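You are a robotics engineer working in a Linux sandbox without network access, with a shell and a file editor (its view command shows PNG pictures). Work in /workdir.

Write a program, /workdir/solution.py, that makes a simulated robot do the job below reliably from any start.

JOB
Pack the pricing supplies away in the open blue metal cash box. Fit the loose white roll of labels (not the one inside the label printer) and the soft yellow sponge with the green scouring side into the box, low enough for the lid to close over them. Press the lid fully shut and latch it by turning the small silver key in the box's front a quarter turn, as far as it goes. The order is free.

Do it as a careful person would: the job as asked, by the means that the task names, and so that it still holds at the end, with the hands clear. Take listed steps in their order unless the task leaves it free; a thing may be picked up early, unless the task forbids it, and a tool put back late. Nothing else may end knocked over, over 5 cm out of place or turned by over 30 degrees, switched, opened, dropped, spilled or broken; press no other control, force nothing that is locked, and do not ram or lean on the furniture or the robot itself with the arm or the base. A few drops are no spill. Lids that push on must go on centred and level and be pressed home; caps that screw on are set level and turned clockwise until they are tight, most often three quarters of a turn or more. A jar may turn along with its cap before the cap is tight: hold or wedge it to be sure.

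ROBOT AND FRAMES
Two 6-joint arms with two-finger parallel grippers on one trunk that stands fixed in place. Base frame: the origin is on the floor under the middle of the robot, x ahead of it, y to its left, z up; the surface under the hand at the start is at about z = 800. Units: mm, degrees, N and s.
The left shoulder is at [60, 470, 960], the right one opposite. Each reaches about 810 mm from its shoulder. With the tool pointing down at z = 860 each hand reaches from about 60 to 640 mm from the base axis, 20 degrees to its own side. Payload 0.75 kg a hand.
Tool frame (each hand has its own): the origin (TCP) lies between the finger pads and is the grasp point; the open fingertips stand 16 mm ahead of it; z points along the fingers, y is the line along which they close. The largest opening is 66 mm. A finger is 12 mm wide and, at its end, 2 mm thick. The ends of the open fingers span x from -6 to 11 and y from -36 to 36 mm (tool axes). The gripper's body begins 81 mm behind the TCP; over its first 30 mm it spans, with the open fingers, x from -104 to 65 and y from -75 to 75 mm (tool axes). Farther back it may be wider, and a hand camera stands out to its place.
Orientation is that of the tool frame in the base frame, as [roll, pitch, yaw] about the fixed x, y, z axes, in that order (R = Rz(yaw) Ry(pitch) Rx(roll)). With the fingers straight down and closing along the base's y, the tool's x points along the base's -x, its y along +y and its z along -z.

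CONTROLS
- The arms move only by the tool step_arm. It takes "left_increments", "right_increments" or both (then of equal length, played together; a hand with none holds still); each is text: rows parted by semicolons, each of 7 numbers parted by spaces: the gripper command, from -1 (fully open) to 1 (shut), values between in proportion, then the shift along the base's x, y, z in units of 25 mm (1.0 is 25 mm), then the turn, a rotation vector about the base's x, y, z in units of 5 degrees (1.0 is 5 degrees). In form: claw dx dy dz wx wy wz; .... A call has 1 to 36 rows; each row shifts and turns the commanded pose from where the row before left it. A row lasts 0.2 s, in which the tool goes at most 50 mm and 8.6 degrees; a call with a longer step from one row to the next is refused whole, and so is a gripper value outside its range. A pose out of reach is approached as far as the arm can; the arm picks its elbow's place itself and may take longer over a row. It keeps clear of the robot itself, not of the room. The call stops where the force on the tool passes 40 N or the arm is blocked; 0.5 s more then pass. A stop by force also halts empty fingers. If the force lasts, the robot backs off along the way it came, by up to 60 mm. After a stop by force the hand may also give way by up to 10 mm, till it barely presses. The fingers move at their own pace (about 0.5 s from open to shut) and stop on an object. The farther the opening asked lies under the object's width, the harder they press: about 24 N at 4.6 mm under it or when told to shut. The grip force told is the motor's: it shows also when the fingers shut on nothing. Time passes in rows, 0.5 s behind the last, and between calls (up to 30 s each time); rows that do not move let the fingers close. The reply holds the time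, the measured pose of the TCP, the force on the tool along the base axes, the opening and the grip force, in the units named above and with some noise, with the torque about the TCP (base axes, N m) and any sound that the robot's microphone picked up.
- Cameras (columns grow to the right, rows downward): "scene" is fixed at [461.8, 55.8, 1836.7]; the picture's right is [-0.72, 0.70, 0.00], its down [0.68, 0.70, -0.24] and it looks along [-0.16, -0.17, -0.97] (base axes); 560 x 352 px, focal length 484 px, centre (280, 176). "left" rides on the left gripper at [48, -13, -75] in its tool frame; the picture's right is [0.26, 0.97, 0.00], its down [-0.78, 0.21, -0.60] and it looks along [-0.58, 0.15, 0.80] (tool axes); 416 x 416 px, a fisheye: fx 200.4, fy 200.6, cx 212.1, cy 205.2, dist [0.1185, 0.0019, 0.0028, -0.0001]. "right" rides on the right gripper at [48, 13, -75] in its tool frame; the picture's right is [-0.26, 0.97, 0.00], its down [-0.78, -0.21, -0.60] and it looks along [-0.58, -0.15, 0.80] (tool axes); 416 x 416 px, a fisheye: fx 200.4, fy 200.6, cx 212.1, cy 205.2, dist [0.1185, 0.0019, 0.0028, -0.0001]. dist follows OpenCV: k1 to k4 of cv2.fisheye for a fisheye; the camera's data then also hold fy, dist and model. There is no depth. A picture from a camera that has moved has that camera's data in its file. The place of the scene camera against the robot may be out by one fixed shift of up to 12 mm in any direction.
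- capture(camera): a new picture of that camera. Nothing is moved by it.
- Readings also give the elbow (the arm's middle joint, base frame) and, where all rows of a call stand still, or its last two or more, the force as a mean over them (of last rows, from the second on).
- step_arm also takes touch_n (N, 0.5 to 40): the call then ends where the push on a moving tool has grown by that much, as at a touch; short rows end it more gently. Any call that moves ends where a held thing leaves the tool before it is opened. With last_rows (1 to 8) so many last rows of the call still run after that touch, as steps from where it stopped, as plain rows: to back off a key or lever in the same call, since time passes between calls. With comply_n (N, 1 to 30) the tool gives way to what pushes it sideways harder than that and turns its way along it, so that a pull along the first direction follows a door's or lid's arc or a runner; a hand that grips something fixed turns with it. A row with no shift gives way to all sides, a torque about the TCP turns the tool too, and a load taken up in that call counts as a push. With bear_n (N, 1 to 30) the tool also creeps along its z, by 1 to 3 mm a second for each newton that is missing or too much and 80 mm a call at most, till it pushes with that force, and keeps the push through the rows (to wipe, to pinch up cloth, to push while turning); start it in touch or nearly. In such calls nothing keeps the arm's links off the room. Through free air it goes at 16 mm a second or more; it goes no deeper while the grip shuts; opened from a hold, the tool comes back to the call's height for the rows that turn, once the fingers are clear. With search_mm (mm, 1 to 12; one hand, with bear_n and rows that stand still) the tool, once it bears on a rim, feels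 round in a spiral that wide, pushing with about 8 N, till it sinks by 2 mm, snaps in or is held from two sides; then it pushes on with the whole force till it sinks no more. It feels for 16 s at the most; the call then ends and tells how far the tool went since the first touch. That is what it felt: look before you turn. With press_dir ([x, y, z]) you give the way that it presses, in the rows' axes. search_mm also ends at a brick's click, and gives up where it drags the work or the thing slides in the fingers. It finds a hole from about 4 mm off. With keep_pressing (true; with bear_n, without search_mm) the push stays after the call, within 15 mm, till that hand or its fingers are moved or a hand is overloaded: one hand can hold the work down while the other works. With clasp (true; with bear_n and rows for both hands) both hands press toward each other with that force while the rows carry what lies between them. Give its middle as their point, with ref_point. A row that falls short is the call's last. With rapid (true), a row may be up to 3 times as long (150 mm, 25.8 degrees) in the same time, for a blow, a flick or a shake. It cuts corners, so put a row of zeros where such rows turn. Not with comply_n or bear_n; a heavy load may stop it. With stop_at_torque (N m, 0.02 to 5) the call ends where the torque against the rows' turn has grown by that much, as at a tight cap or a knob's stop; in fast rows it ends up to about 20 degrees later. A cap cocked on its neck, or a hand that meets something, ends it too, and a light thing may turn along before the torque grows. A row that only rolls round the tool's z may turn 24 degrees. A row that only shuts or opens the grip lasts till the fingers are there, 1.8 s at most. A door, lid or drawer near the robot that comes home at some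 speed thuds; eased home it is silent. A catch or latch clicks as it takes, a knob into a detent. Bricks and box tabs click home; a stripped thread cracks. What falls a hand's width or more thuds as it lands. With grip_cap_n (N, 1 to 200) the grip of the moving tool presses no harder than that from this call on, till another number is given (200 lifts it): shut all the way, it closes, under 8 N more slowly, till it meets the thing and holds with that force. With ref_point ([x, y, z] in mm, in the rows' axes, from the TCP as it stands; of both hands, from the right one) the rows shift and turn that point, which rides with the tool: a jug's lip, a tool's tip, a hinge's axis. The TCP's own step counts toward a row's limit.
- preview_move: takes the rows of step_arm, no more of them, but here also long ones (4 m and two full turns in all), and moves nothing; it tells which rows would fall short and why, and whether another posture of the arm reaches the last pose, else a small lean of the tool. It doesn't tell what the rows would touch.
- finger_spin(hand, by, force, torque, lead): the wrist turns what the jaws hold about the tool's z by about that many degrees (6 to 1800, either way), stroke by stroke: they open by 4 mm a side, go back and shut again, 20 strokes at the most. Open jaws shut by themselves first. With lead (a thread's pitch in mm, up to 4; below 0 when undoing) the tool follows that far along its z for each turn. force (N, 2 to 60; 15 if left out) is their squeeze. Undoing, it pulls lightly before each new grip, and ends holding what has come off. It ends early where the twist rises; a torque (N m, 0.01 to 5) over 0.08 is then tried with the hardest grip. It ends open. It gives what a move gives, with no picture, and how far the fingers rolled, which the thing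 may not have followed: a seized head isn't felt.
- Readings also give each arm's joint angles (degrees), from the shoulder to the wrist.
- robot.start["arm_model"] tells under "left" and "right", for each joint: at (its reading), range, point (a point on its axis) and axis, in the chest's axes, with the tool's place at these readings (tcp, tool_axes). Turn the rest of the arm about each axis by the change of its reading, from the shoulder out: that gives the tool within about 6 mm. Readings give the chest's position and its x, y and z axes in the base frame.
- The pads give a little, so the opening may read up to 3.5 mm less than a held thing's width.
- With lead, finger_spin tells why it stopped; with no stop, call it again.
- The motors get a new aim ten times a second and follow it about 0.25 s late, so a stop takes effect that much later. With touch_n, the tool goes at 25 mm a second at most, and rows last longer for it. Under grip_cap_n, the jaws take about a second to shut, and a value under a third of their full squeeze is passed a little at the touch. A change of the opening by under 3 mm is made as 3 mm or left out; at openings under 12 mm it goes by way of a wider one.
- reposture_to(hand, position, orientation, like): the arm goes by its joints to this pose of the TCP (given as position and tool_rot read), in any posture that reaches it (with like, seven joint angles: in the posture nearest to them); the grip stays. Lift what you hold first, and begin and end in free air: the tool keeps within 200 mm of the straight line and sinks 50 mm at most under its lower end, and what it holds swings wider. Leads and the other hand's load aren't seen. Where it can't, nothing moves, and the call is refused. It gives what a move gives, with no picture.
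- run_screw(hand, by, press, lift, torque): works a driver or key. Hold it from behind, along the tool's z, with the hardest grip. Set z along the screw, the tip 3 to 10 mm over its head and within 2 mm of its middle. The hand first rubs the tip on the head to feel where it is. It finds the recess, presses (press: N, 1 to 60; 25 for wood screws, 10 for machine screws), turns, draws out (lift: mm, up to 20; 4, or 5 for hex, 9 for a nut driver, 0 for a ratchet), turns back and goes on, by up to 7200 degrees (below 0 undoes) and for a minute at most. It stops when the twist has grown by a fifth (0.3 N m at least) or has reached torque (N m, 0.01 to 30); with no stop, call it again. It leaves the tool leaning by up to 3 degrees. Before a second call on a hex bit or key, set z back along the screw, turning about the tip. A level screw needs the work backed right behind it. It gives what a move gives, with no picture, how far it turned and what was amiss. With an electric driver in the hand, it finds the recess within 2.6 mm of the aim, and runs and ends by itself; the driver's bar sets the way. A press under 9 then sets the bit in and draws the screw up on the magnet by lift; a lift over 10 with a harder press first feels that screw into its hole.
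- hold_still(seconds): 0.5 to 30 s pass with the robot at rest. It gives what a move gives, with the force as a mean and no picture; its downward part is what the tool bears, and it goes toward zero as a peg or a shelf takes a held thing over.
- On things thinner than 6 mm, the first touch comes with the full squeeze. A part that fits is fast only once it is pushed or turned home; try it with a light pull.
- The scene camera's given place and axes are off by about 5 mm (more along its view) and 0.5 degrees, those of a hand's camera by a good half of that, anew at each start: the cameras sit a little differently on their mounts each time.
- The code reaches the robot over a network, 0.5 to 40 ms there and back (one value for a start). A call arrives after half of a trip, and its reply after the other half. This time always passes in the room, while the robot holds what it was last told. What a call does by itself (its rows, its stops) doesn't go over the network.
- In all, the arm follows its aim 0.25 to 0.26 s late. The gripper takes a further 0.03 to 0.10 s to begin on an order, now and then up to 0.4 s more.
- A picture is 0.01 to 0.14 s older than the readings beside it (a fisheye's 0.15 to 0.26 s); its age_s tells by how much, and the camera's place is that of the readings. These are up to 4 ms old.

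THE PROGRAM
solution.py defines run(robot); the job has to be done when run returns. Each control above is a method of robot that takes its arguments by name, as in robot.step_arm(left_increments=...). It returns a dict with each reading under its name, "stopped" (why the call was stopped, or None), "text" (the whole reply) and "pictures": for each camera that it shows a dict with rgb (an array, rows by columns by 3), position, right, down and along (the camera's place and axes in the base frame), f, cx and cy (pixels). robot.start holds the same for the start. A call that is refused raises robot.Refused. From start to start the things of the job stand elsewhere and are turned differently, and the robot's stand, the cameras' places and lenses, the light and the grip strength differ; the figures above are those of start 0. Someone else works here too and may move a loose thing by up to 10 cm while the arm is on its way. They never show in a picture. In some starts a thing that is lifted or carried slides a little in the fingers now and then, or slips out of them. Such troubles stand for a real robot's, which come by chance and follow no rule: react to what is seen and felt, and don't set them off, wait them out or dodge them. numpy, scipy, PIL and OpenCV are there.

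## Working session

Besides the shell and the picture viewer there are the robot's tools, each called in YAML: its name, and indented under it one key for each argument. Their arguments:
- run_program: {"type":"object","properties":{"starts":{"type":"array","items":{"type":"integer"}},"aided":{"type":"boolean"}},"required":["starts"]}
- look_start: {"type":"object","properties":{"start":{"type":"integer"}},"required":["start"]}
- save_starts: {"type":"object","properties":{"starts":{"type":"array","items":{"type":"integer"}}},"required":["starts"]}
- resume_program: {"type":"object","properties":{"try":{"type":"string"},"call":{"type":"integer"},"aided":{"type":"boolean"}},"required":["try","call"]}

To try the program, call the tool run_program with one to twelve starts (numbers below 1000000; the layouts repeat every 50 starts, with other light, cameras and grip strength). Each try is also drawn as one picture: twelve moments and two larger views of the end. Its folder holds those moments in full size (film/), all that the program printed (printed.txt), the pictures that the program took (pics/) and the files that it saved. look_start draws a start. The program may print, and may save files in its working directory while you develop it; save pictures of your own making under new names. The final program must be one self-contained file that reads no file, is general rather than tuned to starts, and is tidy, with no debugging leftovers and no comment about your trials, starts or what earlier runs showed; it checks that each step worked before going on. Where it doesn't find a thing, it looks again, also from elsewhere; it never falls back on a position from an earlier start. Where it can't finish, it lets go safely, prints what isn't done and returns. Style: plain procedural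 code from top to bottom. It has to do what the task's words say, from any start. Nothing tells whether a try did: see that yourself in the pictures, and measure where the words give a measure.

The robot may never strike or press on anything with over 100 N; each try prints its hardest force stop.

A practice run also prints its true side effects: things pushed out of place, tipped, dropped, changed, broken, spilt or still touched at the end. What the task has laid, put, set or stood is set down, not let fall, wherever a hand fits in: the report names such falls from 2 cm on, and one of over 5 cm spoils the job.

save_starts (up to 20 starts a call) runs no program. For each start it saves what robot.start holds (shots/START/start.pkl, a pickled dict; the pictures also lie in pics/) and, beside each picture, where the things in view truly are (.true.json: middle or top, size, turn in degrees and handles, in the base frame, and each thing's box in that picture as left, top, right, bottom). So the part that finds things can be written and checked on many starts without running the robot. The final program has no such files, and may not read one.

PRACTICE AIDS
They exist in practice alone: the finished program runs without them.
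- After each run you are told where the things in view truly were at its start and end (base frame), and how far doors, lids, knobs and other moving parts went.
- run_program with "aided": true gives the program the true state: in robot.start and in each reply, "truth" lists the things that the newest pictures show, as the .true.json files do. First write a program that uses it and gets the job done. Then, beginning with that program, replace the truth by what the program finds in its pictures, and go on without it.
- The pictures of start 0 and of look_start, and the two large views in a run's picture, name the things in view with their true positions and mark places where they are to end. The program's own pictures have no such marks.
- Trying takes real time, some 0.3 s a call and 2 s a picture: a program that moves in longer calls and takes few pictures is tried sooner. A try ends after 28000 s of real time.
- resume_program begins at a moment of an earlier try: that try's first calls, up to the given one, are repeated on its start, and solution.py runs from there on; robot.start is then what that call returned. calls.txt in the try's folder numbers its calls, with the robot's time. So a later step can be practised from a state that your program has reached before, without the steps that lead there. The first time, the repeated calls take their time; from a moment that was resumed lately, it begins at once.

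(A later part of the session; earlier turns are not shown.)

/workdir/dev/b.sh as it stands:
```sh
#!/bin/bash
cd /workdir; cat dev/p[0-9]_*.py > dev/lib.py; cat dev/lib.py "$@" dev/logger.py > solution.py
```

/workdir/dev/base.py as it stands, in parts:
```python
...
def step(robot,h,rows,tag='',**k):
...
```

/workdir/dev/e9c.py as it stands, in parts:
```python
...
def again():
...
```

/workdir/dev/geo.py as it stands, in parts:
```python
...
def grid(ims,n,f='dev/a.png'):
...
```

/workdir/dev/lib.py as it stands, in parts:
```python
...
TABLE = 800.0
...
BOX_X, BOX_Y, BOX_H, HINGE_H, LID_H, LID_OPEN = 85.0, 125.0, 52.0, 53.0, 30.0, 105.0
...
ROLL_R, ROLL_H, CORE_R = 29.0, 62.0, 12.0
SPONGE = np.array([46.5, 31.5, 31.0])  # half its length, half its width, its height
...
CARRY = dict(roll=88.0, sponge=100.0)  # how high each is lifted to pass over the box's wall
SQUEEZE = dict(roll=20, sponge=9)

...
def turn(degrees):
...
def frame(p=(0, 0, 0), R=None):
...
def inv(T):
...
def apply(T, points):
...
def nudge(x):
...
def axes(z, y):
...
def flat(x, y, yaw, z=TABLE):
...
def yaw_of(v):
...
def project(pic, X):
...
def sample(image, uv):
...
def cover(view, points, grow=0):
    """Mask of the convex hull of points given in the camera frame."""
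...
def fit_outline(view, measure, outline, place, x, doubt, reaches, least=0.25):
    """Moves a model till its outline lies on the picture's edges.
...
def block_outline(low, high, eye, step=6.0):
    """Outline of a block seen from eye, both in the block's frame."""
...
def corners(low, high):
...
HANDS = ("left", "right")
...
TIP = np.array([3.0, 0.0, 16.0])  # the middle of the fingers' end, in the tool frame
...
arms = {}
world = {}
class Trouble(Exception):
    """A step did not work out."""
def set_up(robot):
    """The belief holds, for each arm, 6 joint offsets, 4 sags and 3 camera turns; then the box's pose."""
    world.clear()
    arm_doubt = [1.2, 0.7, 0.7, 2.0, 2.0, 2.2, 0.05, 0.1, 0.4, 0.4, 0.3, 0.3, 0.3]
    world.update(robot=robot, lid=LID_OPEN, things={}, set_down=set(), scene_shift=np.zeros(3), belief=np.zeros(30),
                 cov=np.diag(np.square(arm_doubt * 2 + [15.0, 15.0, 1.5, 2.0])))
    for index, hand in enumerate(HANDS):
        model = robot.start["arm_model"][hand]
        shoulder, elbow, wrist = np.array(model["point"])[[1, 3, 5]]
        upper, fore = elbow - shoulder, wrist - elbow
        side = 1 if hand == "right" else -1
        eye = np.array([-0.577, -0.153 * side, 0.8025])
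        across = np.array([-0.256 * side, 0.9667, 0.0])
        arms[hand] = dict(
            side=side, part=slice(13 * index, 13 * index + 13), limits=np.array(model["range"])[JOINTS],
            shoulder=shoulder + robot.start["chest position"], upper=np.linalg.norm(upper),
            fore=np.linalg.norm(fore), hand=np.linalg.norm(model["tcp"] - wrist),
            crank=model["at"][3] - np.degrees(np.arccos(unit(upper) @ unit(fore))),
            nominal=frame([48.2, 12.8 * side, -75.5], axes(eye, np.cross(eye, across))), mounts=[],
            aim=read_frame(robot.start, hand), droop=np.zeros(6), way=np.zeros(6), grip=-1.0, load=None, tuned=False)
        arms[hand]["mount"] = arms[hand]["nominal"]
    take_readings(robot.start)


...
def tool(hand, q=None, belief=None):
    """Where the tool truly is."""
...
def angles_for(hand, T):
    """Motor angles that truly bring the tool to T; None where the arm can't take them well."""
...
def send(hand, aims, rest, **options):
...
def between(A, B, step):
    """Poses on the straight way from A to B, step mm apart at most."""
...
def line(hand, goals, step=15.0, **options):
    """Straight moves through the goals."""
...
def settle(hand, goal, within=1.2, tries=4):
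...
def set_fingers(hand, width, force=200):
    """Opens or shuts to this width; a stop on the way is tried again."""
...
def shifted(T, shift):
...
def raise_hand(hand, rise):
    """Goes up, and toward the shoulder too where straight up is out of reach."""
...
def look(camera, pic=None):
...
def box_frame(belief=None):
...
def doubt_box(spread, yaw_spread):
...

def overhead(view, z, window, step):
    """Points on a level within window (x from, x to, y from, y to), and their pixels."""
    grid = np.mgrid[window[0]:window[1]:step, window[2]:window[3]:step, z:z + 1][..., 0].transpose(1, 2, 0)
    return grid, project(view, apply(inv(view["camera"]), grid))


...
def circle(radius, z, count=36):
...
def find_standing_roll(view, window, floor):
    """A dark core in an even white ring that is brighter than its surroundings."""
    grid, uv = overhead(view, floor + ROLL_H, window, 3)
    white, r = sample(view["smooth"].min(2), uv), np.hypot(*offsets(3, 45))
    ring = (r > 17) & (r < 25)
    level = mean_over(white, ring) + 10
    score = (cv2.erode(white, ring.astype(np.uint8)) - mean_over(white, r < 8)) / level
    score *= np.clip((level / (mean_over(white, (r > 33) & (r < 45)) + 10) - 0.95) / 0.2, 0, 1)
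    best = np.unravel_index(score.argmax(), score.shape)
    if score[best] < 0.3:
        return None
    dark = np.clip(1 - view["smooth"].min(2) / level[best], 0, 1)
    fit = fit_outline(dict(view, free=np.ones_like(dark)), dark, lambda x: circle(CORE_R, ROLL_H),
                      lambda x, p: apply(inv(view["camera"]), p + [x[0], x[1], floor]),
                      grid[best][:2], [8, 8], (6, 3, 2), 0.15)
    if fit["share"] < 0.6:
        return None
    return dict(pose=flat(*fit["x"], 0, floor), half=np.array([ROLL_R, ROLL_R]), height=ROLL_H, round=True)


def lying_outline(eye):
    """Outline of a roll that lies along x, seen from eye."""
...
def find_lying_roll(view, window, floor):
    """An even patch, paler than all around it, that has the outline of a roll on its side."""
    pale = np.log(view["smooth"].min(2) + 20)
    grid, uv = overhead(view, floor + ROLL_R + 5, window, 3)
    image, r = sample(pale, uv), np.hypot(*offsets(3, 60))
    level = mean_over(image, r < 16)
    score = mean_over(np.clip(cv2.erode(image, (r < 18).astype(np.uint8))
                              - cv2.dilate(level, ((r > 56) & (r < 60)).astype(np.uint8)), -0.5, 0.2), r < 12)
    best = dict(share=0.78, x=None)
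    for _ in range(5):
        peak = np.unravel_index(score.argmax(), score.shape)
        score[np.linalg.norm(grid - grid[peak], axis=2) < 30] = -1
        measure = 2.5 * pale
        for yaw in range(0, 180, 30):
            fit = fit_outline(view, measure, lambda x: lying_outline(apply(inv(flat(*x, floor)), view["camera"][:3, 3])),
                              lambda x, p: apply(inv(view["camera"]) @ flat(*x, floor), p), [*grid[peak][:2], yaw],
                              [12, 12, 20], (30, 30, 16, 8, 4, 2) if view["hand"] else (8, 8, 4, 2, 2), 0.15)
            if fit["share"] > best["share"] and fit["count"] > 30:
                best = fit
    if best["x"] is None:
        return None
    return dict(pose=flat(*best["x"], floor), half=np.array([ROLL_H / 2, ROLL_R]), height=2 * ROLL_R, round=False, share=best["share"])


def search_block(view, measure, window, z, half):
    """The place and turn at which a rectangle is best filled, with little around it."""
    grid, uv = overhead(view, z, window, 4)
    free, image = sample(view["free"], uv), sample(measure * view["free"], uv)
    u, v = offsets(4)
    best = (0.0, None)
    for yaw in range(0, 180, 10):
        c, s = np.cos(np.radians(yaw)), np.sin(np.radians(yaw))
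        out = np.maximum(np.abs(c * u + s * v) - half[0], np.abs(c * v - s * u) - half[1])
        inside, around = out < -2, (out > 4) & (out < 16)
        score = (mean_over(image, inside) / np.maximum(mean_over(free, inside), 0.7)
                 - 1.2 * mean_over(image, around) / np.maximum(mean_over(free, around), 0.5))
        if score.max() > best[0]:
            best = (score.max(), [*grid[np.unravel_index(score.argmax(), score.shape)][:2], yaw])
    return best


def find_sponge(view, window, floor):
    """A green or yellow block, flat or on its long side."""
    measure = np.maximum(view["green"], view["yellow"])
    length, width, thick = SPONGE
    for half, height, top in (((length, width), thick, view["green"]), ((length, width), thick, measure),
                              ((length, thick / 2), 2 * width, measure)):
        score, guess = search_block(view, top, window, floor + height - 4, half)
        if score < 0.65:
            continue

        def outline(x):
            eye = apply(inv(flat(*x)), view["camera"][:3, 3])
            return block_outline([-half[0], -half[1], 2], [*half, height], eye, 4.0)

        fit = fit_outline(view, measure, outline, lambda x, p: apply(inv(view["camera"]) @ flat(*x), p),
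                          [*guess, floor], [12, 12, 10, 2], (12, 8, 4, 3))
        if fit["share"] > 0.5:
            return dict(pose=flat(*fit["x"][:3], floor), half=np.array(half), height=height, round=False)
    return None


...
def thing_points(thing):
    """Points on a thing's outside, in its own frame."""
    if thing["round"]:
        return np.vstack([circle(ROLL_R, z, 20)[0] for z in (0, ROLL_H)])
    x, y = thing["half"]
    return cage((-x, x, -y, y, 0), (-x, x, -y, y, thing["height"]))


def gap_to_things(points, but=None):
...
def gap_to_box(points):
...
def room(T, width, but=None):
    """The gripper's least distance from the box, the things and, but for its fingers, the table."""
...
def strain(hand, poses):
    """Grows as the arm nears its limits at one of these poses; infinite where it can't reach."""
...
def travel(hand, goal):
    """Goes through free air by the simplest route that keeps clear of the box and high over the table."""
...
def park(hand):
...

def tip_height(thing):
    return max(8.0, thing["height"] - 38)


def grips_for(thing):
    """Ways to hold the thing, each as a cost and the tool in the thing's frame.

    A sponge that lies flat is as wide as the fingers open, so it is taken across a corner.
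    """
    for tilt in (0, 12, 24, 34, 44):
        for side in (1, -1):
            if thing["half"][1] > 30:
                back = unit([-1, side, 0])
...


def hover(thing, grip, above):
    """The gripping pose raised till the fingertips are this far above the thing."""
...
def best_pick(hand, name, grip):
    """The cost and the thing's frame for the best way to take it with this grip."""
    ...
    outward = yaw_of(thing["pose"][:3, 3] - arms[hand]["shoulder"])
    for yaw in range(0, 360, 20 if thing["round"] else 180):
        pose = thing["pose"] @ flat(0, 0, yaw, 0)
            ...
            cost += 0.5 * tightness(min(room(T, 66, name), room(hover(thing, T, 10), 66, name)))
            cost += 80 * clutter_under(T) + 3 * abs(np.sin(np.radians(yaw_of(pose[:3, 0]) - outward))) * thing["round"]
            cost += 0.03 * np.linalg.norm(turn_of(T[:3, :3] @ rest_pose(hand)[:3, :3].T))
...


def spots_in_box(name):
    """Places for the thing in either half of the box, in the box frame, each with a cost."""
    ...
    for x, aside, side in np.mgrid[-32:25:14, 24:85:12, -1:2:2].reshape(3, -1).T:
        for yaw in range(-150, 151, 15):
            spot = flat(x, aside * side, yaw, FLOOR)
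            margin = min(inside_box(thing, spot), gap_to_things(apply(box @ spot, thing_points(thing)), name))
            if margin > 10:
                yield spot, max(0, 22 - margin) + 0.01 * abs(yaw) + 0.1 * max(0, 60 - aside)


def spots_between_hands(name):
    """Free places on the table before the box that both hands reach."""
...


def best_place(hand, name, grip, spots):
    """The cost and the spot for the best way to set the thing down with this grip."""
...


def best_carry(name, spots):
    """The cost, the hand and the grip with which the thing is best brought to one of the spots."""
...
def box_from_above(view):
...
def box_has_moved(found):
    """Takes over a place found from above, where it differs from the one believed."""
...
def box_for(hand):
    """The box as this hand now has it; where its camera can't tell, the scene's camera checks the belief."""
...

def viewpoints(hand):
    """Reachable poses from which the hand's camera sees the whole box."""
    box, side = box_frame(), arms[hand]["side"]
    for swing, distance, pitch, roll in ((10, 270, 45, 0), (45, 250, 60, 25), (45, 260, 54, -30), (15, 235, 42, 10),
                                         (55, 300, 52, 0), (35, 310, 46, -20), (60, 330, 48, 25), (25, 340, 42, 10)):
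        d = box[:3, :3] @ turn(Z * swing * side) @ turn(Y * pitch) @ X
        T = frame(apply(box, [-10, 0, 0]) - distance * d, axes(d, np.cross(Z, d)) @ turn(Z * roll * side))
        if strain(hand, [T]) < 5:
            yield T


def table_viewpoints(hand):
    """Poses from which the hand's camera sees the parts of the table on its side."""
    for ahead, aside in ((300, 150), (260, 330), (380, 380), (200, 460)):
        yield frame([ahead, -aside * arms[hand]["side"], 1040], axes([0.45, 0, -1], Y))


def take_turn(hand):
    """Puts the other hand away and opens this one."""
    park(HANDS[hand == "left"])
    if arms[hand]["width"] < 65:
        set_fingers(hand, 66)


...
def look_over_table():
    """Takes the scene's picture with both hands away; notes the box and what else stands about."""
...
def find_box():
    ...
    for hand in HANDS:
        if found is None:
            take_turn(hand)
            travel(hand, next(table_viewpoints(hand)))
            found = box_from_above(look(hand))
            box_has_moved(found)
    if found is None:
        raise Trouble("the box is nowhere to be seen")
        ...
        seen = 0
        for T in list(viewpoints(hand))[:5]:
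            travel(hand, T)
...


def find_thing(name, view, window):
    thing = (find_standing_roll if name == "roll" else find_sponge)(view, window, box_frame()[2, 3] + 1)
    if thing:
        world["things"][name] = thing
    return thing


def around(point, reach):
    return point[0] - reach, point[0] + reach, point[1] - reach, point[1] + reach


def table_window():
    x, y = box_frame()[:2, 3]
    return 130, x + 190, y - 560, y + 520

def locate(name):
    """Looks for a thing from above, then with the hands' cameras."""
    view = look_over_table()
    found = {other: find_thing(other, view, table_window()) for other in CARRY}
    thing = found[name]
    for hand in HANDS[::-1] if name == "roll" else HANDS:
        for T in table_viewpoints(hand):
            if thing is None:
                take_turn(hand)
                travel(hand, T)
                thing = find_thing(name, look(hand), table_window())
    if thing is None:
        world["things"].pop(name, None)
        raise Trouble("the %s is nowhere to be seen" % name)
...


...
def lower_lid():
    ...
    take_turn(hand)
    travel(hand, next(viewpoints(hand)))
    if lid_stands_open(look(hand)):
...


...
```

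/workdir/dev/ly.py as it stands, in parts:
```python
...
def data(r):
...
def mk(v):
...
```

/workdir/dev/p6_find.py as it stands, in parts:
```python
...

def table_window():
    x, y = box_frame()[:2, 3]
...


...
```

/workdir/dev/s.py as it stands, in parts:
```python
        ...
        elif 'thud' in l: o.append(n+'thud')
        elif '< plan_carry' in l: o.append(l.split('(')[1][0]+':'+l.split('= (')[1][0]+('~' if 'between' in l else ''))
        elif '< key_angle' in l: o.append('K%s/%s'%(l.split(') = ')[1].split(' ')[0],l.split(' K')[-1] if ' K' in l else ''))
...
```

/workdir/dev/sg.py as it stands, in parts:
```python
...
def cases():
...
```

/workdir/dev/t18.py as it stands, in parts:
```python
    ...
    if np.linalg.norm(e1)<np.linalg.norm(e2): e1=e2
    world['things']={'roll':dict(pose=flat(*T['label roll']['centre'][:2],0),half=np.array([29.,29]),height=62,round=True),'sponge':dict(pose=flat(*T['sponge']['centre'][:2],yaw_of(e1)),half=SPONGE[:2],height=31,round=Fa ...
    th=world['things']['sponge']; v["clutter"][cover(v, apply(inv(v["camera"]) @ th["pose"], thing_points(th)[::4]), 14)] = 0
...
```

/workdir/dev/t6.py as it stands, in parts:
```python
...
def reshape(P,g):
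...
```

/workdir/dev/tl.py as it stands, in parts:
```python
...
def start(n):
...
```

```bash
cd /workdir/dev; python - <<'E'
import re
def sub(fn,old,new,cnt=1):
    s=open(fn).read(); assert old in s,(fn,old); open(fn,'w').write(s.replace(old,new,cnt))
def cut(fn,a,b,new):
    s=open(fn).read(); i=s.index(a); j=s.index(b,i) if b else len(s); open(fn,'w').write(s[:i]+new+s[j:])

# ---- things
sub('p4_things.py','def overhead(','''def new_thing(pose, half, height, tip, shape):
    """Its frame lies under its middle; tip is the height at which the fingertips take it."""
    return dict(pose=pose, half=np.array(half), height=height, tip=tip, shape=shape)


def overhead(''')
sub('p4_things.py','    if score[best] < 0.3:','    if score[best] < (0.35 if view["hand"] else 0.65):')
sub('p4_things.py','''    if fit["share"] < 0.6:
        return None
    return dict(pose=flat(*fit["x"], 0, floor), half=np.array([ROLL_R, ROLL_R]), height=ROLL_H, round=True)
''','''    return new_thing(flat(*fit["x"], 0, floor), [ROLL_R, ROLL_R], ROLL_H, 24, "round") if fit["share"] > 0.6 else None
''')
cut('p4_things.py','    best = dict(share=0.78, x=None)','def search_block','''    fits = []
    for _ in range(5):
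        peak = grid[np.unravel_index(score.argmax(), score.shape)]
        score[np.linalg.norm(grid - peak, axis=2) < 30] = -1
        fits += [fit_outline(view, pale, lambda x: lying_outline(apply(inv(flat(*x, floor)), view["camera"][:3, 3])),
                             lambda x, p: apply(inv(view["camera"]) @ flat(*x, floor), p), [*peak[:2], yaw],
                             [12, 12, 20], (30, 30, 16, 8, 4, 2) if view["hand"] else (8, 8, 4, 2, 2), 0.06)
                 for yaw in range(0, 180, 30)]
    fit = max(fits, key=lambda fit: fit["share"] * (fit["count"] > 30))
    if fit["share"] < 0.78 or fit["count"] <= 30:
        return None
    return new_thing(flat(*fit["x"], floor), [ROLL_H / 2, ROLL_R], 2 * ROLL_R, 20, "lying")


def find_roll(view, window, floor):
    roll = find_standing_roll(view, window, floor) or find_lying_roll(view, window, floor)
    if roll and gap_to_things(apply(roll["pose"], [[0, 0, 15]]), "roll") < 0:  # it has landed on the sponge
        floor += SPONGE[2]
        return find_standing_roll(view, window, floor) or find_lying_roll(view, window, floor)
    return roll


''')
cut('p4_things.py','def find_sponge',None,'''def fit_sponge(view, guess, floor, half, height):
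    """The block's frame, how well it and the coloured patch cover each other, and the share of its outline found."""
    low, high = [-half[0], -half[1], 2], [*half, height]
    measure = np.maximum(view["green"], view["yellow"])
    fit = fit_outline(view, measure, lambda x: block_outline(low, high, apply(inv(flat(*x)), view["camera"][:3, 3]), 4.0),
                      lambda x, p: apply(inv(view["camera"]) @ flat(*x), p), [*guess, floor], [12, 12, 10, 2],
                      (24, 12, 8, 4, 3) if view["hand"] else (8, 5, 3, 3))
    points = apply(inv(view["camera"]) @ flat(*fit["x"]), corners(low, high))
    inside, near = (cover(view, points, grow) * view["free"] for grow in (0, 20 if view["hand"] else 8))
    overlap = (measure * inside).sum() / (inside.sum() + (measure * (near - inside)).sum() + 1)
    return flat(*fit["x"][:3], floor), overlap, fit["share"]


def find_sponge(view, window, floor):
    """A green or yellow block. Where it stands on an edge, its frame has the green side toward y."""
    measure = np.maximum(view["green"], view["yellow"])
    length, width, thick = SPONGE
    for top in (view["green"], measure):
        score, guess = search_block(view, top, window, floor + thick - 4, (length, width))
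        if score > 0.6:
            pose, overlap, share = fit_sponge(view, guess, floor, (length, width), thick)
            if overlap > 0.8 and share > 0.45:
                return new_thing(pose, (length, width), thick, 8, "flat")
    options = []
    for half, height in (((length, thick / 2), 2 * width), ((width, thick / 2), 2 * length)):
        for level in (height / 2, height - 4):
            score, guess = search_block(view, measure, window, floor + level, (half[0], 20))
            for yaw in range(0, 180, 45) if score > 0.5 else ():
                pose, overlap, share = fit_sponge(view, np.add(guess, [0, 0, yaw]), floor, half, height)
                if overlap > 0.65 and share > 0.3:
                    options.append((overlap + share, len(options), pose, half, height))
    if not options:
        return None
    pose, half, height = max(options)[2:]
    top = apply(inv(view["camera"]) @ pose, [[[x, y, height] for x in range(-20, 21, 5)] for y in (12, -12)])
    before, behind = sample(view["yellow"], project(view, top)).mean(1)
    return new_thing(pose @ flat(0, 0, 180 * (before > behind), 0), half, height, height - 25, "on edge")
''')

# ---- plan
sub('p5_plan.py','    if thing["round"]:\n        return np.vstack','    if thing["shape"] == "round":\n        return np.vstack')
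sub('p5_plan.py','''def tip_height(thing):
    return max(8.0, thing["height"] - 38)


''','')
sub('p5_plan.py','if thing["half"][1] > 30:','if thing["shape"] == "flat":')
s=open('p5_plan.py').read().replace('tip_height(thing)','thing["tip"]'); open('p5_plan.py','w').write(s)
sub('p5_plan.py','''    for yaw in range(0, 360, 20 if thing["round"] else 180):''','''    is_round = thing["shape"] == "round"
    for yaw in range(0, 360, 20 if is_round else 180):''')
sub('p5_plan.py','* thing["round"]','* is_round')
sub('p5_plan.py','''        for yaw in range(-150, 151, 15):
            spot''','''        for yaw in range(-180, 180, 15):
            spot''')
sub('p5_plan.py',' + 0.01 * abs(yaw) + ',' + ')
cut('p5_plan.py','def spots_between_hands','def best_place','''def spots_on_table(name):
    """Free places before the box, best where both hands reach. A sponge on edge is leant there to lie down flat."""
    thing, box = world["things"][name], box_frame()
    foot = frame([0, -thing["half"][1], 0])
    leant, lying = (foot @ nudge([0, 0, 0, angle * (thing["shape"] == "on edge"), 0, 0]) @ inv(foot) for angle in (40, 90))
    for x, y, yaw in np.mgrid[-250:-169:20, -180:181:30, -180:180:20].reshape(3, -1).T:
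        pose = flat(box[0, 3] + x, y, yaw, box[2, 3])
        points = apply(pose @ lying, thing_points(thing))
        if points[:, 0].min() > 230 and min(gap_to_box(points) - 35, gap_to_things(points, name)) > 30:
            yield inv(box) @ pose @ leant, 0.05 * abs(y - box[1, 3]) + 0.5 * max(0, abs(y) - 60)


''')

# ---- find
cut('p6_find.py','def viewpoints','def take_turn','''def viewpoints(hand):
    """Reachable poses from which the hand's camera sees the whole box."""
    box, side, poses = box_frame(), arms[hand]["side"], []
    for swing, distance, pitch, roll in ((10, 270, 45, 0), (45, 250, 60, 25), (45, 260, 54, -30), (15, 235, 42, 10),
                                         (55, 300, 52, 0), (35, 310, 46, -20), (60, 330, 48, 25), (25, 340, 42, 10)):
        d = box[:3, :3] @ turn(Z * swing * side) @ turn(Y * pitch) @ X
        T = frame(apply(box, [-10, 0, 0]) - distance * d, axes(d, np.cross(Z, d)) @ turn(Z * roll * side))
        if strain(hand, [T]) < 5:
            poses.append(T)
    if not poses:
        raise Trouble("the box is out of the %s hand's reach" % hand)
    return poses


def table_viewpoints(hand):
    """Reachable poses from which the hand's camera sees the parts of the table on its side."""
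    poses = [frame([ahead, -aside * arms[hand]["side"], 1040], axes([0.45, 0, -1], Y))
             for ahead, aside in ((300, 150), (430, 90), (260, 330), (380, 380), (200, 460))]
    return [T for T in poses if angles_for(hand, T) is not None and room(T, 66) > 40]


''')
sub('p6_find.py','''        if found is None:
            take_turn(hand)
            travel(hand, next(table_viewpoints(hand)))
            found = box_from_above(look(hand))
            box_has_moved(found)
''','''        for T in table_viewpoints(hand):
            if found is None:
                take_turn(hand)
                travel(hand, T)
                found = box_from_above(look(hand))
                box_has_moved(found)
''')
sub('p6_find.py','list(viewpoints(hand))[:5]','viewpoints(hand)[:5]')
sub('p8_lid.py','next(viewpoints(hand))','viewpoints(hand)[0]')
cut('p6_find.py','def find_thing','def around','''def find_thing(name, view, window):
    thing = (find_roll if name == "roll" else find_sponge)(view, window, box_frame()[2, 3] + 1)
    if thing:
        world["things"][name] = thing
        thing["seen close"] = view["hand"] is not None
    return thing


def in_box(name):
    thing = world["things"].get(name)
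    return thing is not None and np.all(np.abs(apply(inv(box_frame()), thing["pose"][:3, 3])[:2]) < [75, 115])


''')
sub('p6_find.py','x + 190','x + 150')
cut('p6_find.py','    view = look_over_table()\n    found = {','    for hand in HANDS[::-1]','''    view, known = look_over_table(), world["things"].get(name)
    other = "roll" if name == "sponge" else "sponge"
    find_thing(other, view, around(box_frame()[:3, 3], 140) if in_box(other) else table_window())
    thing = find_thing(name, view, table_window())
    if known and known["seen close"] and (thing is None or np.linalg.norm((thing["pose"] - known["pose"])[:2, 3]) < 30):
        thing = world["things"][name] = known
''')
sub('p2_arm.py','set_down=set()','settled=set()')
E
cat > p7_pack.py <<'E'


# ---------------------------------------------------------------- packing

def plan_carry(name):
    """The hand, the grip and the kind of spot; where no one hand does it well, by way of the table's middle."""
    thing = world["things"][name]
    spots = spots_on_table if thing["shape"] == "on edge" else spots_in_box
    cost, hand, grip = best_carry(name, list(spots(name)))
    if cost > 50 and spots is spots_in_box:
        outside = list(spots_on_table(name))
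        first, helper, first_grip = best_carry(name, outside)
        if first < cost - 30:
            world["things"][name] = dict(thing, pose=box_frame() @ best_place(helper, name, first_grip, outside)[1])
            second = best_carry(name, list(spots_in_box(name)))[0]
            world["things"][name] = thing
            if first + second < cost - 20 or hand is None:
                return helper, first_grip, spots_on_table
    if hand is None:
        raise Trouble("no hand can take the %s where it is" % name)
    return hand, grip, spots


def match_turn(seen, pose):
    """The thing's newly seen frame, turned by its symmetry to lie nearest to the former one."""
    change = yaw_of(pose[:3, 0]) - yaw_of(seen["pose"][:3, 0])
    return seen["pose"] @ flat(0, 0, change if seen["shape"] == "round" else 180 * round(change / 180), 0)


def home_in(hand, name, grip):
    """Brings the open fingers over the thing by the hand's camera, and gives the thing's frame."""
    thing, pose = world["things"][name], best_pick(hand, name, grip)[1]
    travel(hand, hover(thing, pose @ grip, 70))
    for above, within in ((70, 40), (30, 10), (10, 7)):
        settle(hand, hover(thing, pose @ grip, above), 1.5, 2)
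        world["things"][name]["seen close"] = False
        seen = find_thing(name, look(hand), around(pose[:3, 3], 90))
        if seen is None or seen["height"] != thing["height"]:
            raise Trouble("the %s is not as it was" % name)
        former, pose = pose, match_turn(seen, pose)
        if np.linalg.norm((pose @ grip - former @ grip)[:3, 3]) > within or pose[:3, 0] @ former[:3, 0] < 0.9:
            raise Trouble("the %s is not where it was" % name)
    settle(hand, hover(thing, pose @ grip, 6), 1.0)
    return pose


def holds(hand):
    arm = arms[hand]
    if arm["load"] and arm["width"] < 4:
        arm["load"] = None
    return arm["load"] is not None


def pick_up(name):
    hand, grip, spots = plan_carry(name)
    take_turn(hand)
    goal = home_in(hand, name, grip) @ grip
    thing = world["things"][name]
    thing["seen close"] = False
    line(hand, [goal], 4, free=False, rest=2)
    if tool(hand)[2, 3] - goal[2, 3] > 13:
        raise Trouble("the fingers did not go down beside the %s" % name)
    settle(hand, goal, 4, 1)
    held = inv(thing["pose"]) @ tool(hand)
    arms[hand]["load"] = dict(name=name, held=held, spots=spots, taken=tool(hand), hindered=False,
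                              points=apply(inv(held), thing_points(thing)))
    set_fingers(hand, 0, SQUEEZE[name])
    if not holds(hand):
        raise Trouble("the fingers shut beside the %s" % name)
    stopped = line(hand, [shifted(goal, CARRY[name] * Z)], 8)["stopped"]
    if not stopped:
        settle(hand, shifted(goal, CARRY[name] * Z), 4, 1)
    if not holds(hand) or stopped:
        raise Trouble("the %s did not come up" % name)


def let_go(hand):
    name = arms[hand]["load"]["name"]
    arms[hand]["load"] = None
    set_fingers(hand, 66)
    raise_hand(hand, CARRY[name] + 5)


def put_down(hand):
    """Sets the load down. If it twice comes to rest too high, it has slid in the fingers and is let go there."""
    load = arms[hand]["load"]
    name, held = load["name"], load["held"]
    spot = best_place(hand, name, held, list(load["spots"](name)))[1]
    if spot is None:
        put_back(hand)
        raise Trouble("the %s hand reaches no place for the %s" % (hand, name))
    travel(hand, shifted(box_frame() @ spot @ held, CARRY[name] * Z))
    goal = box_for(hand) @ spot @ held
    settle(hand, shifted(goal, (CARRY[name] - 10) * Z), 2, 2)
    stopped = line(hand, [shifted(goal, 22 * Z)], 8)["stopped"] \
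        or line(hand, [shifted(goal, -3 * Z)], 4, free=False, rest=2)["stopped"]
    if not holds(hand):
        raise Trouble("the %s has slipped out" % name)
    if (stopped or tool(hand)[2, 3] - goal[2, 3] > 16) and not load["hindered"]:
        load["hindered"] = True
        raise Trouble("the %s did not go down to its place" % name)
    let_go(hand)
    if load["spots"] is spots_in_box:
        world["settled"].add(name)
    del world["things"][name]
    find_thing(name, look(hand), around((goal @ inv(held))[:3, 3], 90))


def put_back(hand):
    load = arms[hand]["load"]
    travel(hand, shifted(load["taken"], CARRY[load["name"]] * Z))
    line(hand, [load["taken"]], 5, free=False, rest=2)
    let_go(hand)


def lies_low_in_box(name):
    thing = world["things"].get(name)
    return in_box(name) and thing["pose"][2, 3] + thing["height"] < box_frame()[2, 3] + HINGE_H + LID_H - 10


def pack(name):
    """Brings a thing into the box. One that has fallen in is set down anew, once, if the fingers have room."""
    for _ in range(5):
        if not any(map(holds, HANDS)):
            locate(name)
            if lies_low_in_box(name):
                if name in world["settled"] or best_carry(name, list(spots_in_box(name)))[0] > 50:
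                    return
                world["settled"].add(name)
            pick_up(name)
        put_down(next(filter(holds, HANDS)))
        if lies_low_in_box(name):
            return
    raise Trouble("the %s doesn't come to lie in the box" % name)
E
cat > p9_run.py <<'E'


# ---------------------------------------------------------------- the job

def withdraw(hand):
    """Gets a hand away from the work, with what it still holds."""
    arm = arms[hand]
    rise = TABLE + 110 - apply(tool(hand), TIP)[2]
    if arm["load"]:
        set_fingers(hand, 0, SQUEEZE[arm["load"]["name"]])
    if rise > 0 and not holds(hand):
        set_fingers(hand, min(arm["width"] + 12, 66))
    if rise > 0:
        send(hand, between(arm["aim"], shifted(arm["aim"], rise * Z), 10), 2)
    holds(hand)
    park(hand)


def recover():
    for hand in HANDS:
        withdraw(hand)
    doubt_box(6, 2)
    look_over_table()


def clear_hands():
    for hand in HANDS:
        withdraw(hand)
        if holds(hand):
            put_back(hand)
            park(hand)


def attempt(step, *arguments):
    """Does a step of the job; after a mishap it withdraws, looks anew and tries again. Tells whether it worked."""
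    for count in range(TRIES):
        try:
            if count:
                recover()
            step(*arguments)
            return True
        except (Trouble, world["robot"].Refused) as trouble:
            print("Setback: %s." % trouble)
    return False


def run(robot):
    set_up(robot)
    for hand in HANDS:
        look(hand, robot.start["pictures"][hand])
    steps = [("find the box", find_box), ("pack the sponge", pack, "sponge"), ("pack the roll", pack, "roll"),
             ("lower the lid", lower_lid), ("press the lid shut", press_lid), ("turn the key", latch)]
    while steps and attempt(*steps[0][1:]):
        del steps[0]
    if not attempt(clear_hands):
        steps.append(("take the hands away",))
    if steps:
        print("Not done: %s." % ", ".join(step[0] for step in steps))
    else:
        print("The roll and the sponge are in the box, the lid is shut and the key is turned.")
E
sed -i 's/^SQUEEZE = dict(roll=20, sponge=9)/SQUEEZE = dict(roll=20, sponge=9)\nTRIES = 8/' p1_core.py
sed -i "s/'between' in l/'on_table' in l/" s.py
sed -i "s/height=62,round=True)/height=62,tip=24,shape='round')/; s/height=31,round=False)/height=31,tip=8,shape='flat')/" t18.py
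./b.sh; python -m pyflakes lib.py 2>&1 | head; cat > t28.py <<'E'
from sg import *
import tl,lib,glob,ly
tl.start(1)
def f(name,v,c,scene_only=False):
    world['belief'][26:]=[*v['box'][:2,3],yaw_of(v['box'][:3,0]),v['box'][2,3]-800]; world['things']={}
    t=find_thing(name,mk(v),table_window() if v['name']=='scene' else around(c,90))
    return v['name'][0]+':'+('%s%d(%.0f,%.0f,y%.0f)'%(t['shape'][0],t['height'],*(t['pose'][:2,3]-c[:2]),yaw_of(t['pose'][:3,0])) if t else '-')
for r,t,V in cases():
    c=np.array(t['centre']); print(r,t['centre'],' '.join(f('sponge',v,c) for v in V[1:8] if v['name']!='scene' or v is V[1]))
for r in ly.RUNS:
    V,t,first=ly.data(r); print(r,' '.join(f('roll',v,np.array(t['centre'])) for v in V[:5]))
for d in sorted(glob.glob('/workdir/runs/035*')):
    V=[v for v in pickle.load(open(d+'/views.pkl','rb')) if v['n']>26 and v['lid']>0]; S=[v for v in V if v['name']=='scene']; H=[v for v in V if v['name']!='scene']
    print(d[-11:],' '.join(f('sponge',v,np.array(v['truth']['sponge']['centre'])) for v in (S[0],S[-1],H[0],H[1],H[2],H[4])))
E
time python t28.py; python t18.py 0 2 18 22
```

```text
python3.13: No module named pyflakes
038_start5 [428.0, 90.0, 851.0] s:o93(2,3,y-90) l:f31(48,-1,y0) l:o93(23,-13,y-173) l:o93(4,7,y-93) l:f31(48,-1,y-1)
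039_start17 [442.0, 24.0, 851.0] s:o93(-3,-4,y87) l:o93(2,-5,y-89) l:o93(6,-14,y-87) l:- l:- r:o93(1,-2,y-92)
039_start20 [356.0, 83.0, 849.0] s:o93(21,-4,y91) l:o93(16,-2,y89) l:o93(10,2,y-12) l:- l:o63(24,-5,y136) r:o93(-1,-0,y89)
039_start21 [303.0, 68.0, 816.0] s:f31(-1,1,y110) l:f31(4,2,y108) l:f31(6,1,y108) l:f31(6,1,y108)
039_start21 [339.0, 108.0, 848.0] s:o93(2,-0,y-85) l:o93(4,-0,y-87) l:o93(4,-0,y-87)
039_start24 [372.0, 168.0, 816.0] s:f31(4,1,y10) l:f31(2,-2,y8) l:f31(2,-2,y9) l:f31(1,-2,y8)
039_start24 [463.0, 188.0, 816.0] s:f31(2,0,y152) l:o63(-17,-6,y150) l:f31(8,-6,y151) l:f31(3,-2,y151) l:f31(3,-3,y151) l:f31(3,-3,y150)
039_start24 [448.0, 98.0, 851.0] s:- l:o63(19,3,y-87) l:- l:- l:- r:o63(22,10,y97)
036_start1 s:l58(6,-2,y-0) r:l58(7,-1,y0) r:l58(6,-1,y-0) r:l58(5,-1,y-0) r:l58(6,-1,y-0)
037_start0 s:l58(11,-5,y180) r:l58(11,-2,y0) r:l58(11,-2,y0) r:l58(11,-2,y0) r:l58(10,-1,y0)
037_start2 s:l58(-3,5,y3) r:l58(-0,3,y4) r:l58(-1,3,y4) r:l58(-1,3,y4) r:l58(-0,4,y4)
037_start11 s:l58(5,-5,y1) r:l58(3,-3,y0) r:l58(2,-3,y0) r:l58(2,-3,y0) r:l58(3,-2,y0)
037_start13 s:l58(0,-0,y3) r:l58(2,1,y4) r:l58(1,1,y4) r:l58(2,1,y-176) r:l58(3,1,y4)
037_start19 s:l58(-1,-1,y0) r:l58(-0,1,y-0) r:l58(-1,2,y-0) r:l58(-0,0,y0) r:l58(-1,1,y180)
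/035_start0 s:f31(7,2,y25) s:f31(11,-2,y136) l:f31(8,-2,y24) l:f31(8,-2,y24) l:f31(7,-2,y25) l:o63(16,7,y137)
035_start16 s:f31(6,2,y54) s:- l:f31(6,1,y54) l:f31(6,1,y54) l:f31(6,1,y54) l:f31(6,-1,y136)
/035_start2 s:f31(4,8,y60) s:f31(1,5,y98) l:f31(-3,3,y60) l:f31(-3,2,y60) l:f31(-3,3,y60) l:f31(1,4,y62)
035_start22 s:f31(8,-3,y74) s:- l:f31(9,-3,y73) l:f31(9,-3,y73) l:f31(9,-3,y73) l:f31(10,-4,y39)
035_start26 s:f31(3,-3,y139) s:f31(3,-3,y131) l:f31(1,-4,y139) l:f31(2,-5,y139) l:f31(2,-4,y139) l:f31(3,-4,y131)
035_start28 s:f31(2,4,y168) s:f31(5,2,y134) l:f31(2,-2,y168) l:f31(2,-2,y168) l:f31(2,-1,y168) l:f31(7,-1,y134)
/035_start4 s:f31(2,2,y144) s:f31(5,6,y118) l:f31(-4,5,y144) l:f31(-4,4,y144) l:f31(-4,4,y144) l:f31(0,4,y78)
/035_start7 s:f31(9,1,y48) s:f31(6,-2,y46) l:f31(6,-1,y48) l:f31(5,-1,y48) l:f31(5,-1,y48) l:f31(7,-2,y47)
0 [478. -50.   0.] v[8, 8] | s l t24 4+28 r15 (10,24) 2s | r r t0 2+3 r25 (-4,-72) 1s 
2 [497. -91.   4.] v[8, 8] | s l t0 0+3 r40 RELAY 3s | s r t0 2+7 r22 (10,-36) 2s | r r t24 4+2 r23 (10,72) 1s 
18 [528. -50.   0.] v[8, 8] | s l t0 1+0 r67 RELAY 4s | s r t12 1+12 r19 (10,-48) 2s | r r t34 3+13 r20 (10,60) 1s 
22 [560. 134.  -3.] v[8, 6] | s l t0 2+13 r19 (10,36) 2s | r r t0 2+7 r100 RELAY 5s | r l t24 2+7 r18 (-18,-60) 1s 
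real	0m25.376s
user	0m25.191s
sys	0m0.268s
```

```bash
cd /workdir/dev; cat > t29.py <<'E'
from sg import *
import tl,lib,glob
tl.start(1)
V=[v for v in pickle.load(open('/workdir/runs/035_start0/views.pkl','rb')) if v['n']>26 and v['lid']>0 and v['name']!='scene']
C=list(cases()); sel=[V[4],C[6][2][2],C[0][2][2],C[0][2][3],C[2][2][3],C[2][2][5],C[7][2][1],C[7][2][2]]
ims=[]
for v in sel:
    world['belief'][26:]=[*v['box'][:2,3],yaw_of(v['box'][:3,0]),v['box'][2,3]-800]; c=np.array(v['truth']['sponge']['centre']); p=mk(v)
    fits=[]; fs=fit_sponge
    def spy(*a):
        r=fs(*a); fits.append((a[4],r)); return r
    lib.fit_sponge=spy; t=find_thing('sponge',p,table_window() if v['name']=='scene' else around(c,90)); lib.fit_sponge=fs
    print({h:'%.2f/%.2f'%max([r[1:] for hh,r in fits if hh==h],key=sum) for h in set(h for h,_ in fits)})
    cc=project(p,apply(inv(p['camera']),c)); k=4 if v['name']=='scene' else 1.1
    M=np.array([[k,0,150-k*cc[0]],[0,k,150-k*cc[1]]]); im=v['pic']['rgb'][...,::-1].copy(); im[~v['free']]//=2; im=cv2.warpAffine(im,M,(300,300),flags=cv2.INTER_CUBIC)
    if t:
        for uv in project(p,apply(inv(p['camera'])@t['pose'],thing_points(t))): cv2.circle(im,tuple(np.int32(M@[*uv,1])),1,(0,0,255),-1)
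    ims.append(im)
cv2.imwrite('a.png',np.vstack([np.hstack(ims[:4]),np.hstack(ims[4:])]))
E
python t29.py
```

```text
{np.float64(93.0): '0.57/0.31', np.float64(63.0): '0.75/0.51', np.float64(31.0): '0.80/0.53'}
{np.float64(93.0): '0.62/0.59', np.float64(63.0): '0.61/0.00', np.float64(31.0): '0.88/0.44'}
{np.float64(93.0): '0.84/1.00', np.float64(63.0): '0.84/0.29', np.float64(31.0): '0.59/0.23'}
{np.float64(31.0): '0.84/0.77'}
{np.float64(93.0): '0.76/0.53', np.float64(63.0): '0.63/0.38', np.float64(31.0): '0.77/0.50'}
{}
{np.float64(93.0): '0.56/0.22', np.float64(63.0): '0.64/0.00', np.float64(31.0): '0.85/0.39'}
{np.float64(93.0): '0.51/0.27', np.float64(63.0): '0.63/0.00', np.float64(31.0): '0.83/0.43'}
```

View /workdir/dev/a.png

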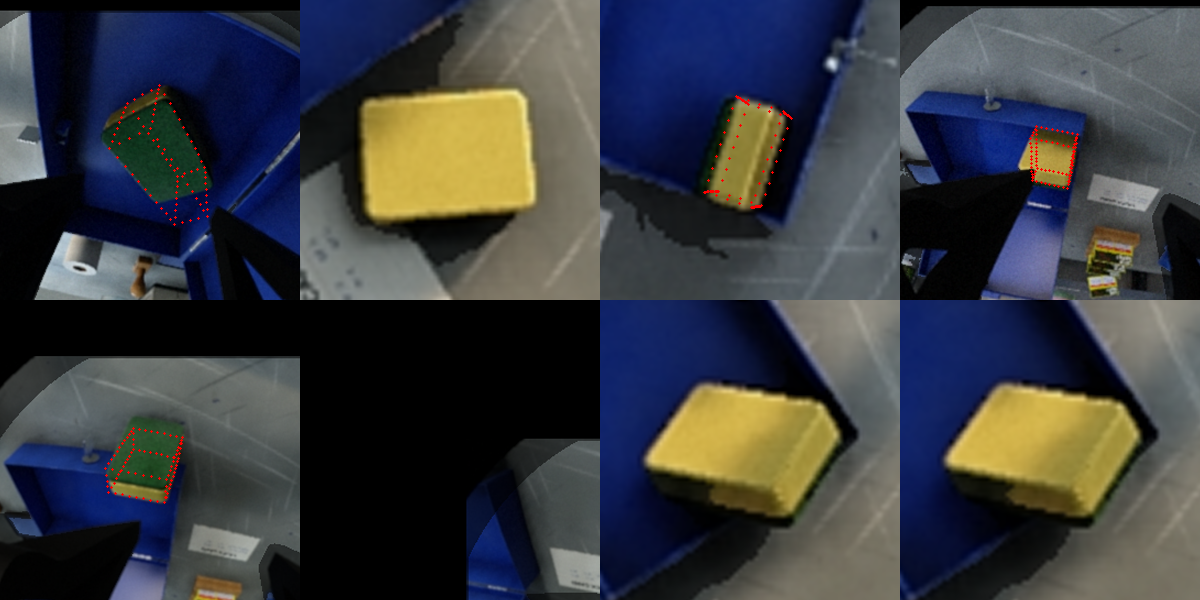

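```bash
cd /workdir/dev; cat > ed.py <<'E'
def sub(fn,old,new,cnt=1):
    s=open(fn).read(); assert old in s,(fn,old); open(fn,'w').write(s.replace(old,new,cnt))
def cut(fn,a,b,new):
    s=open(fn).read(); i=s.index(a); j=s.index(b,i) if b else len(s); open(fn,'w').write(s[:i]+new+s[j:])
E
python - <<'E'
from ed import *
cut('p4_things.py','def fit_sponge',None,'''def fit_sponge(view, measure, guess, floor, half, height):
    """Fits the block; its worth tells how well it covers the coloured patch and how much of its outline is found."""
    low, high = [-half[0], -half[1], 2], [*half, height]
    fit = fit_outline(view, measure, lambda x: block_outline(low, high, apply(inv(flat(*x)), view["camera"][:3, 3]), 4.0),
                      lambda x, p: apply(inv(view["camera"]) @ flat(*x), p), [*guess, floor], [12, 12, 10, 2],
                      (24, 12, 8, 4, 3) if view["hand"] else (8, 5, 3, 3))
    points, patch = apply(inv(view["camera"]) @ flat(*fit["x"]), corners(low, high)), measure > 0.35
    inside, near = (cover(view, points, grow) & (view["free"] > 0) for grow in (0, 20 if view["hand"] else 8))
    overlap = (inside & patch).sum() / ((inside | near & patch).sum() + 1)
    shape, tip, bonus = ("flat", 8, 0.1) if height == SPONGE[2] else ("on edge", height - 25, 0)
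    return dict(new_thing(flat(*fit["x"][:3], floor), half, height, tip, shape), worth=overlap + 0.5 * fit["share"] + bonus)


def find_sponge(view, window, floor):
    """A green or yellow block. Where it stands on an edge, its frame has the green side toward y."""
    measure = np.maximum(view["green"], view["yellow"])
    length, width, thick = SPONGE
    fits = []
    for top in (view["green"], measure):
        score, guess = search_block(view, top, window, floor + thick - 4, (length, width))
        if score > 0.5:
            fits.append(fit_sponge(view, measure, guess, floor, (length, width), thick))
            if fits[-1]["worth"] > 1.35:
                return fits[-1]
    for half, height in (((length, thick / 2), 2 * width), ((width, thick / 2), 2 * length)):
        score, guess = search_block(view, measure, window, floor + height / 2, (width, 20))
        if score > 0.5:
            grid, uv = overhead(view, floor + height / 2, around(guess, 75), 3)
            middle = np.average(grid[..., :2], (0, 1), sample(measure, uv)[..., None] * np.ones(2) + 1e-9)
            fits += [fit_sponge(view, measure, [*middle, yaw], floor, half, height) for yaw in range(0, 180, 20)]
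    sponge = max(fits, key=lambda fit: fit["worth"], default=None)
    if sponge is None or sponge["worth"] < 0.95:
        return None
    if sponge["shape"] == "on edge":
        top = [[[x, y, sponge["height"]] for x in range(-20, 21, 5)] for y in (12, -12)]
        before, behind = sample(view["yellow"], project(view, apply(inv(view["camera"]) @ sponge["pose"], top))).mean(1)
        sponge["pose"] = sponge["pose"] @ flat(0, 0, 180 * (before > behind), 0)
    return sponge
''')
s=open('p6_find.py').read(); i=s.index('def around'); j=s.index('def table_window'); fn=s[i:j]; open('p6_find.py','w').write(s[:i]+s[j:])
sub('p4_things.py','def overhead(',fn+'def overhead(')
E
./b.sh; sed -i "s/t\['height'\],\*(t/t['height'],*(t/; s/'%s%d(%.0f,%.0f,y%.0f)'%(t\['shape'\]\[0\],/'%.0f%s%d(%.0f,%.0f,y%.0f)'%(100*t.get('worth',0),t['shape'][0],/; s/^for r in ly.RUNS/for r in []/" t28.py; time python t28.py
```

```text
038_start5 [428.0, 90.0, 851.0] s:141o93(4,3,y-80) l:133f31(48,-1,y0) l:102o93(26,-16,y179) l:120o93(4,8,y-93) l:132f31(48,-1,y-1)
039_start17 [442.0, 24.0, 851.0] s:127o93(-3,-4,y88) l:133o93(3,-6,y-88) l:135o93(6,-14,y-86) l:- l:- r:139o93(2,-1,y-94)
039_start20 [356.0, 83.0, 849.0] s:- l:113f31(28,-5,y176) l:97o93(3,9,y179) l:- l:132o63(21,-1,y137) r:104f31(18,13,y38)
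039_start21 [303.0, 68.0, 816.0] s:145f31(-1,1,y110) l:156f31(4,2,y108) l:157f31(6,1,y108) l:155f31(6,1,y108)
039_start21 [339.0, 108.0, 848.0] s:141o93(1,-0,y-87) l:132o93(4,-0,y-87) l:130o93(4,-1,y-87)
039_start24 [372.0, 168.0, 816.0] s:146f31(4,1,y10) l:146f31(2,-2,y8) l:152f31(2,-2,y9) l:153f31(1,-2,y8)
039_start24 [463.0, 188.0, 816.0] s:121f31(2,0,y152) l:141f31(7,-3,y152) l:144f31(8,-6,y151) l:151f31(3,-2,y151) l:154f31(3,-3,y151) l:153f31(3,-3,y150)
039_start24 [448.0, 98.0, 851.0] s:115f31(2,-6,y122) l:103f31(33,3,y97) l:- l:- l:- r:110o63(22,13,y91)
/035_start0 s:145f31(7,2,y25) s:159f31(11,-2,y136) l:149f31(8,-2,y24) l:150f31(8,-2,y24) l:153f31(7,-2,y25) l:118f31(5,-5,y136)
035_start16 s:156f31(6,2,y54) s:- l:150f31(6,1,y54) l:155f31(6,1,y54) l:155f31(6,1,y54) l:141f31(6,-1,y136)
/035_start2 s:149f31(4,8,y60) s:154f31(1,5,y98) l:149f31(-3,3,y60) l:155f31(-3,2,y60) l:155f31(-3,3,y60) l:145f31(1,4,y62)
035_start22 s:150f31(8,-3,y74) s:- l:149f31(9,-3,y73) l:154f31(9,-3,y73) l:155f31(9,-3,y73) l:148f31(10,-4,y39)
035_start26 s:137f31(3,-3,y139) s:157f31(3,-3,y131) l:149f31(1,-4,y139) l:151f31(2,-5,y139) l:157f31(2,-4,y139) l:150f31(3,-4,y131)
035_start28 s:147f31(2,4,y168) s:152f31(5,2,y134) l:150f31(2,-2,y168) l:152f31(2,-2,y168) l:154f31(2,-1,y168) l:139f31(7,-1,y134)
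/035_start4 s:144f31(2,2,y144) s:122f31(5,6,y118) l:151f31(-4,5,y144) l:153f31(-4,4,y144) l:154f31(-4,4,y144) l:149f31(0,4,y78)
/035_start7 s:146f31(9,1,y48) s:158f31(6,-2,y46) l:151f31(6,-1,y48) l:155f31(5,-1,y48) l:156f31(5,-1,y48) l:151f31(7,-2,y47)
real	0m19.027s
user	0m19.075s
sys	0m0.148s
```

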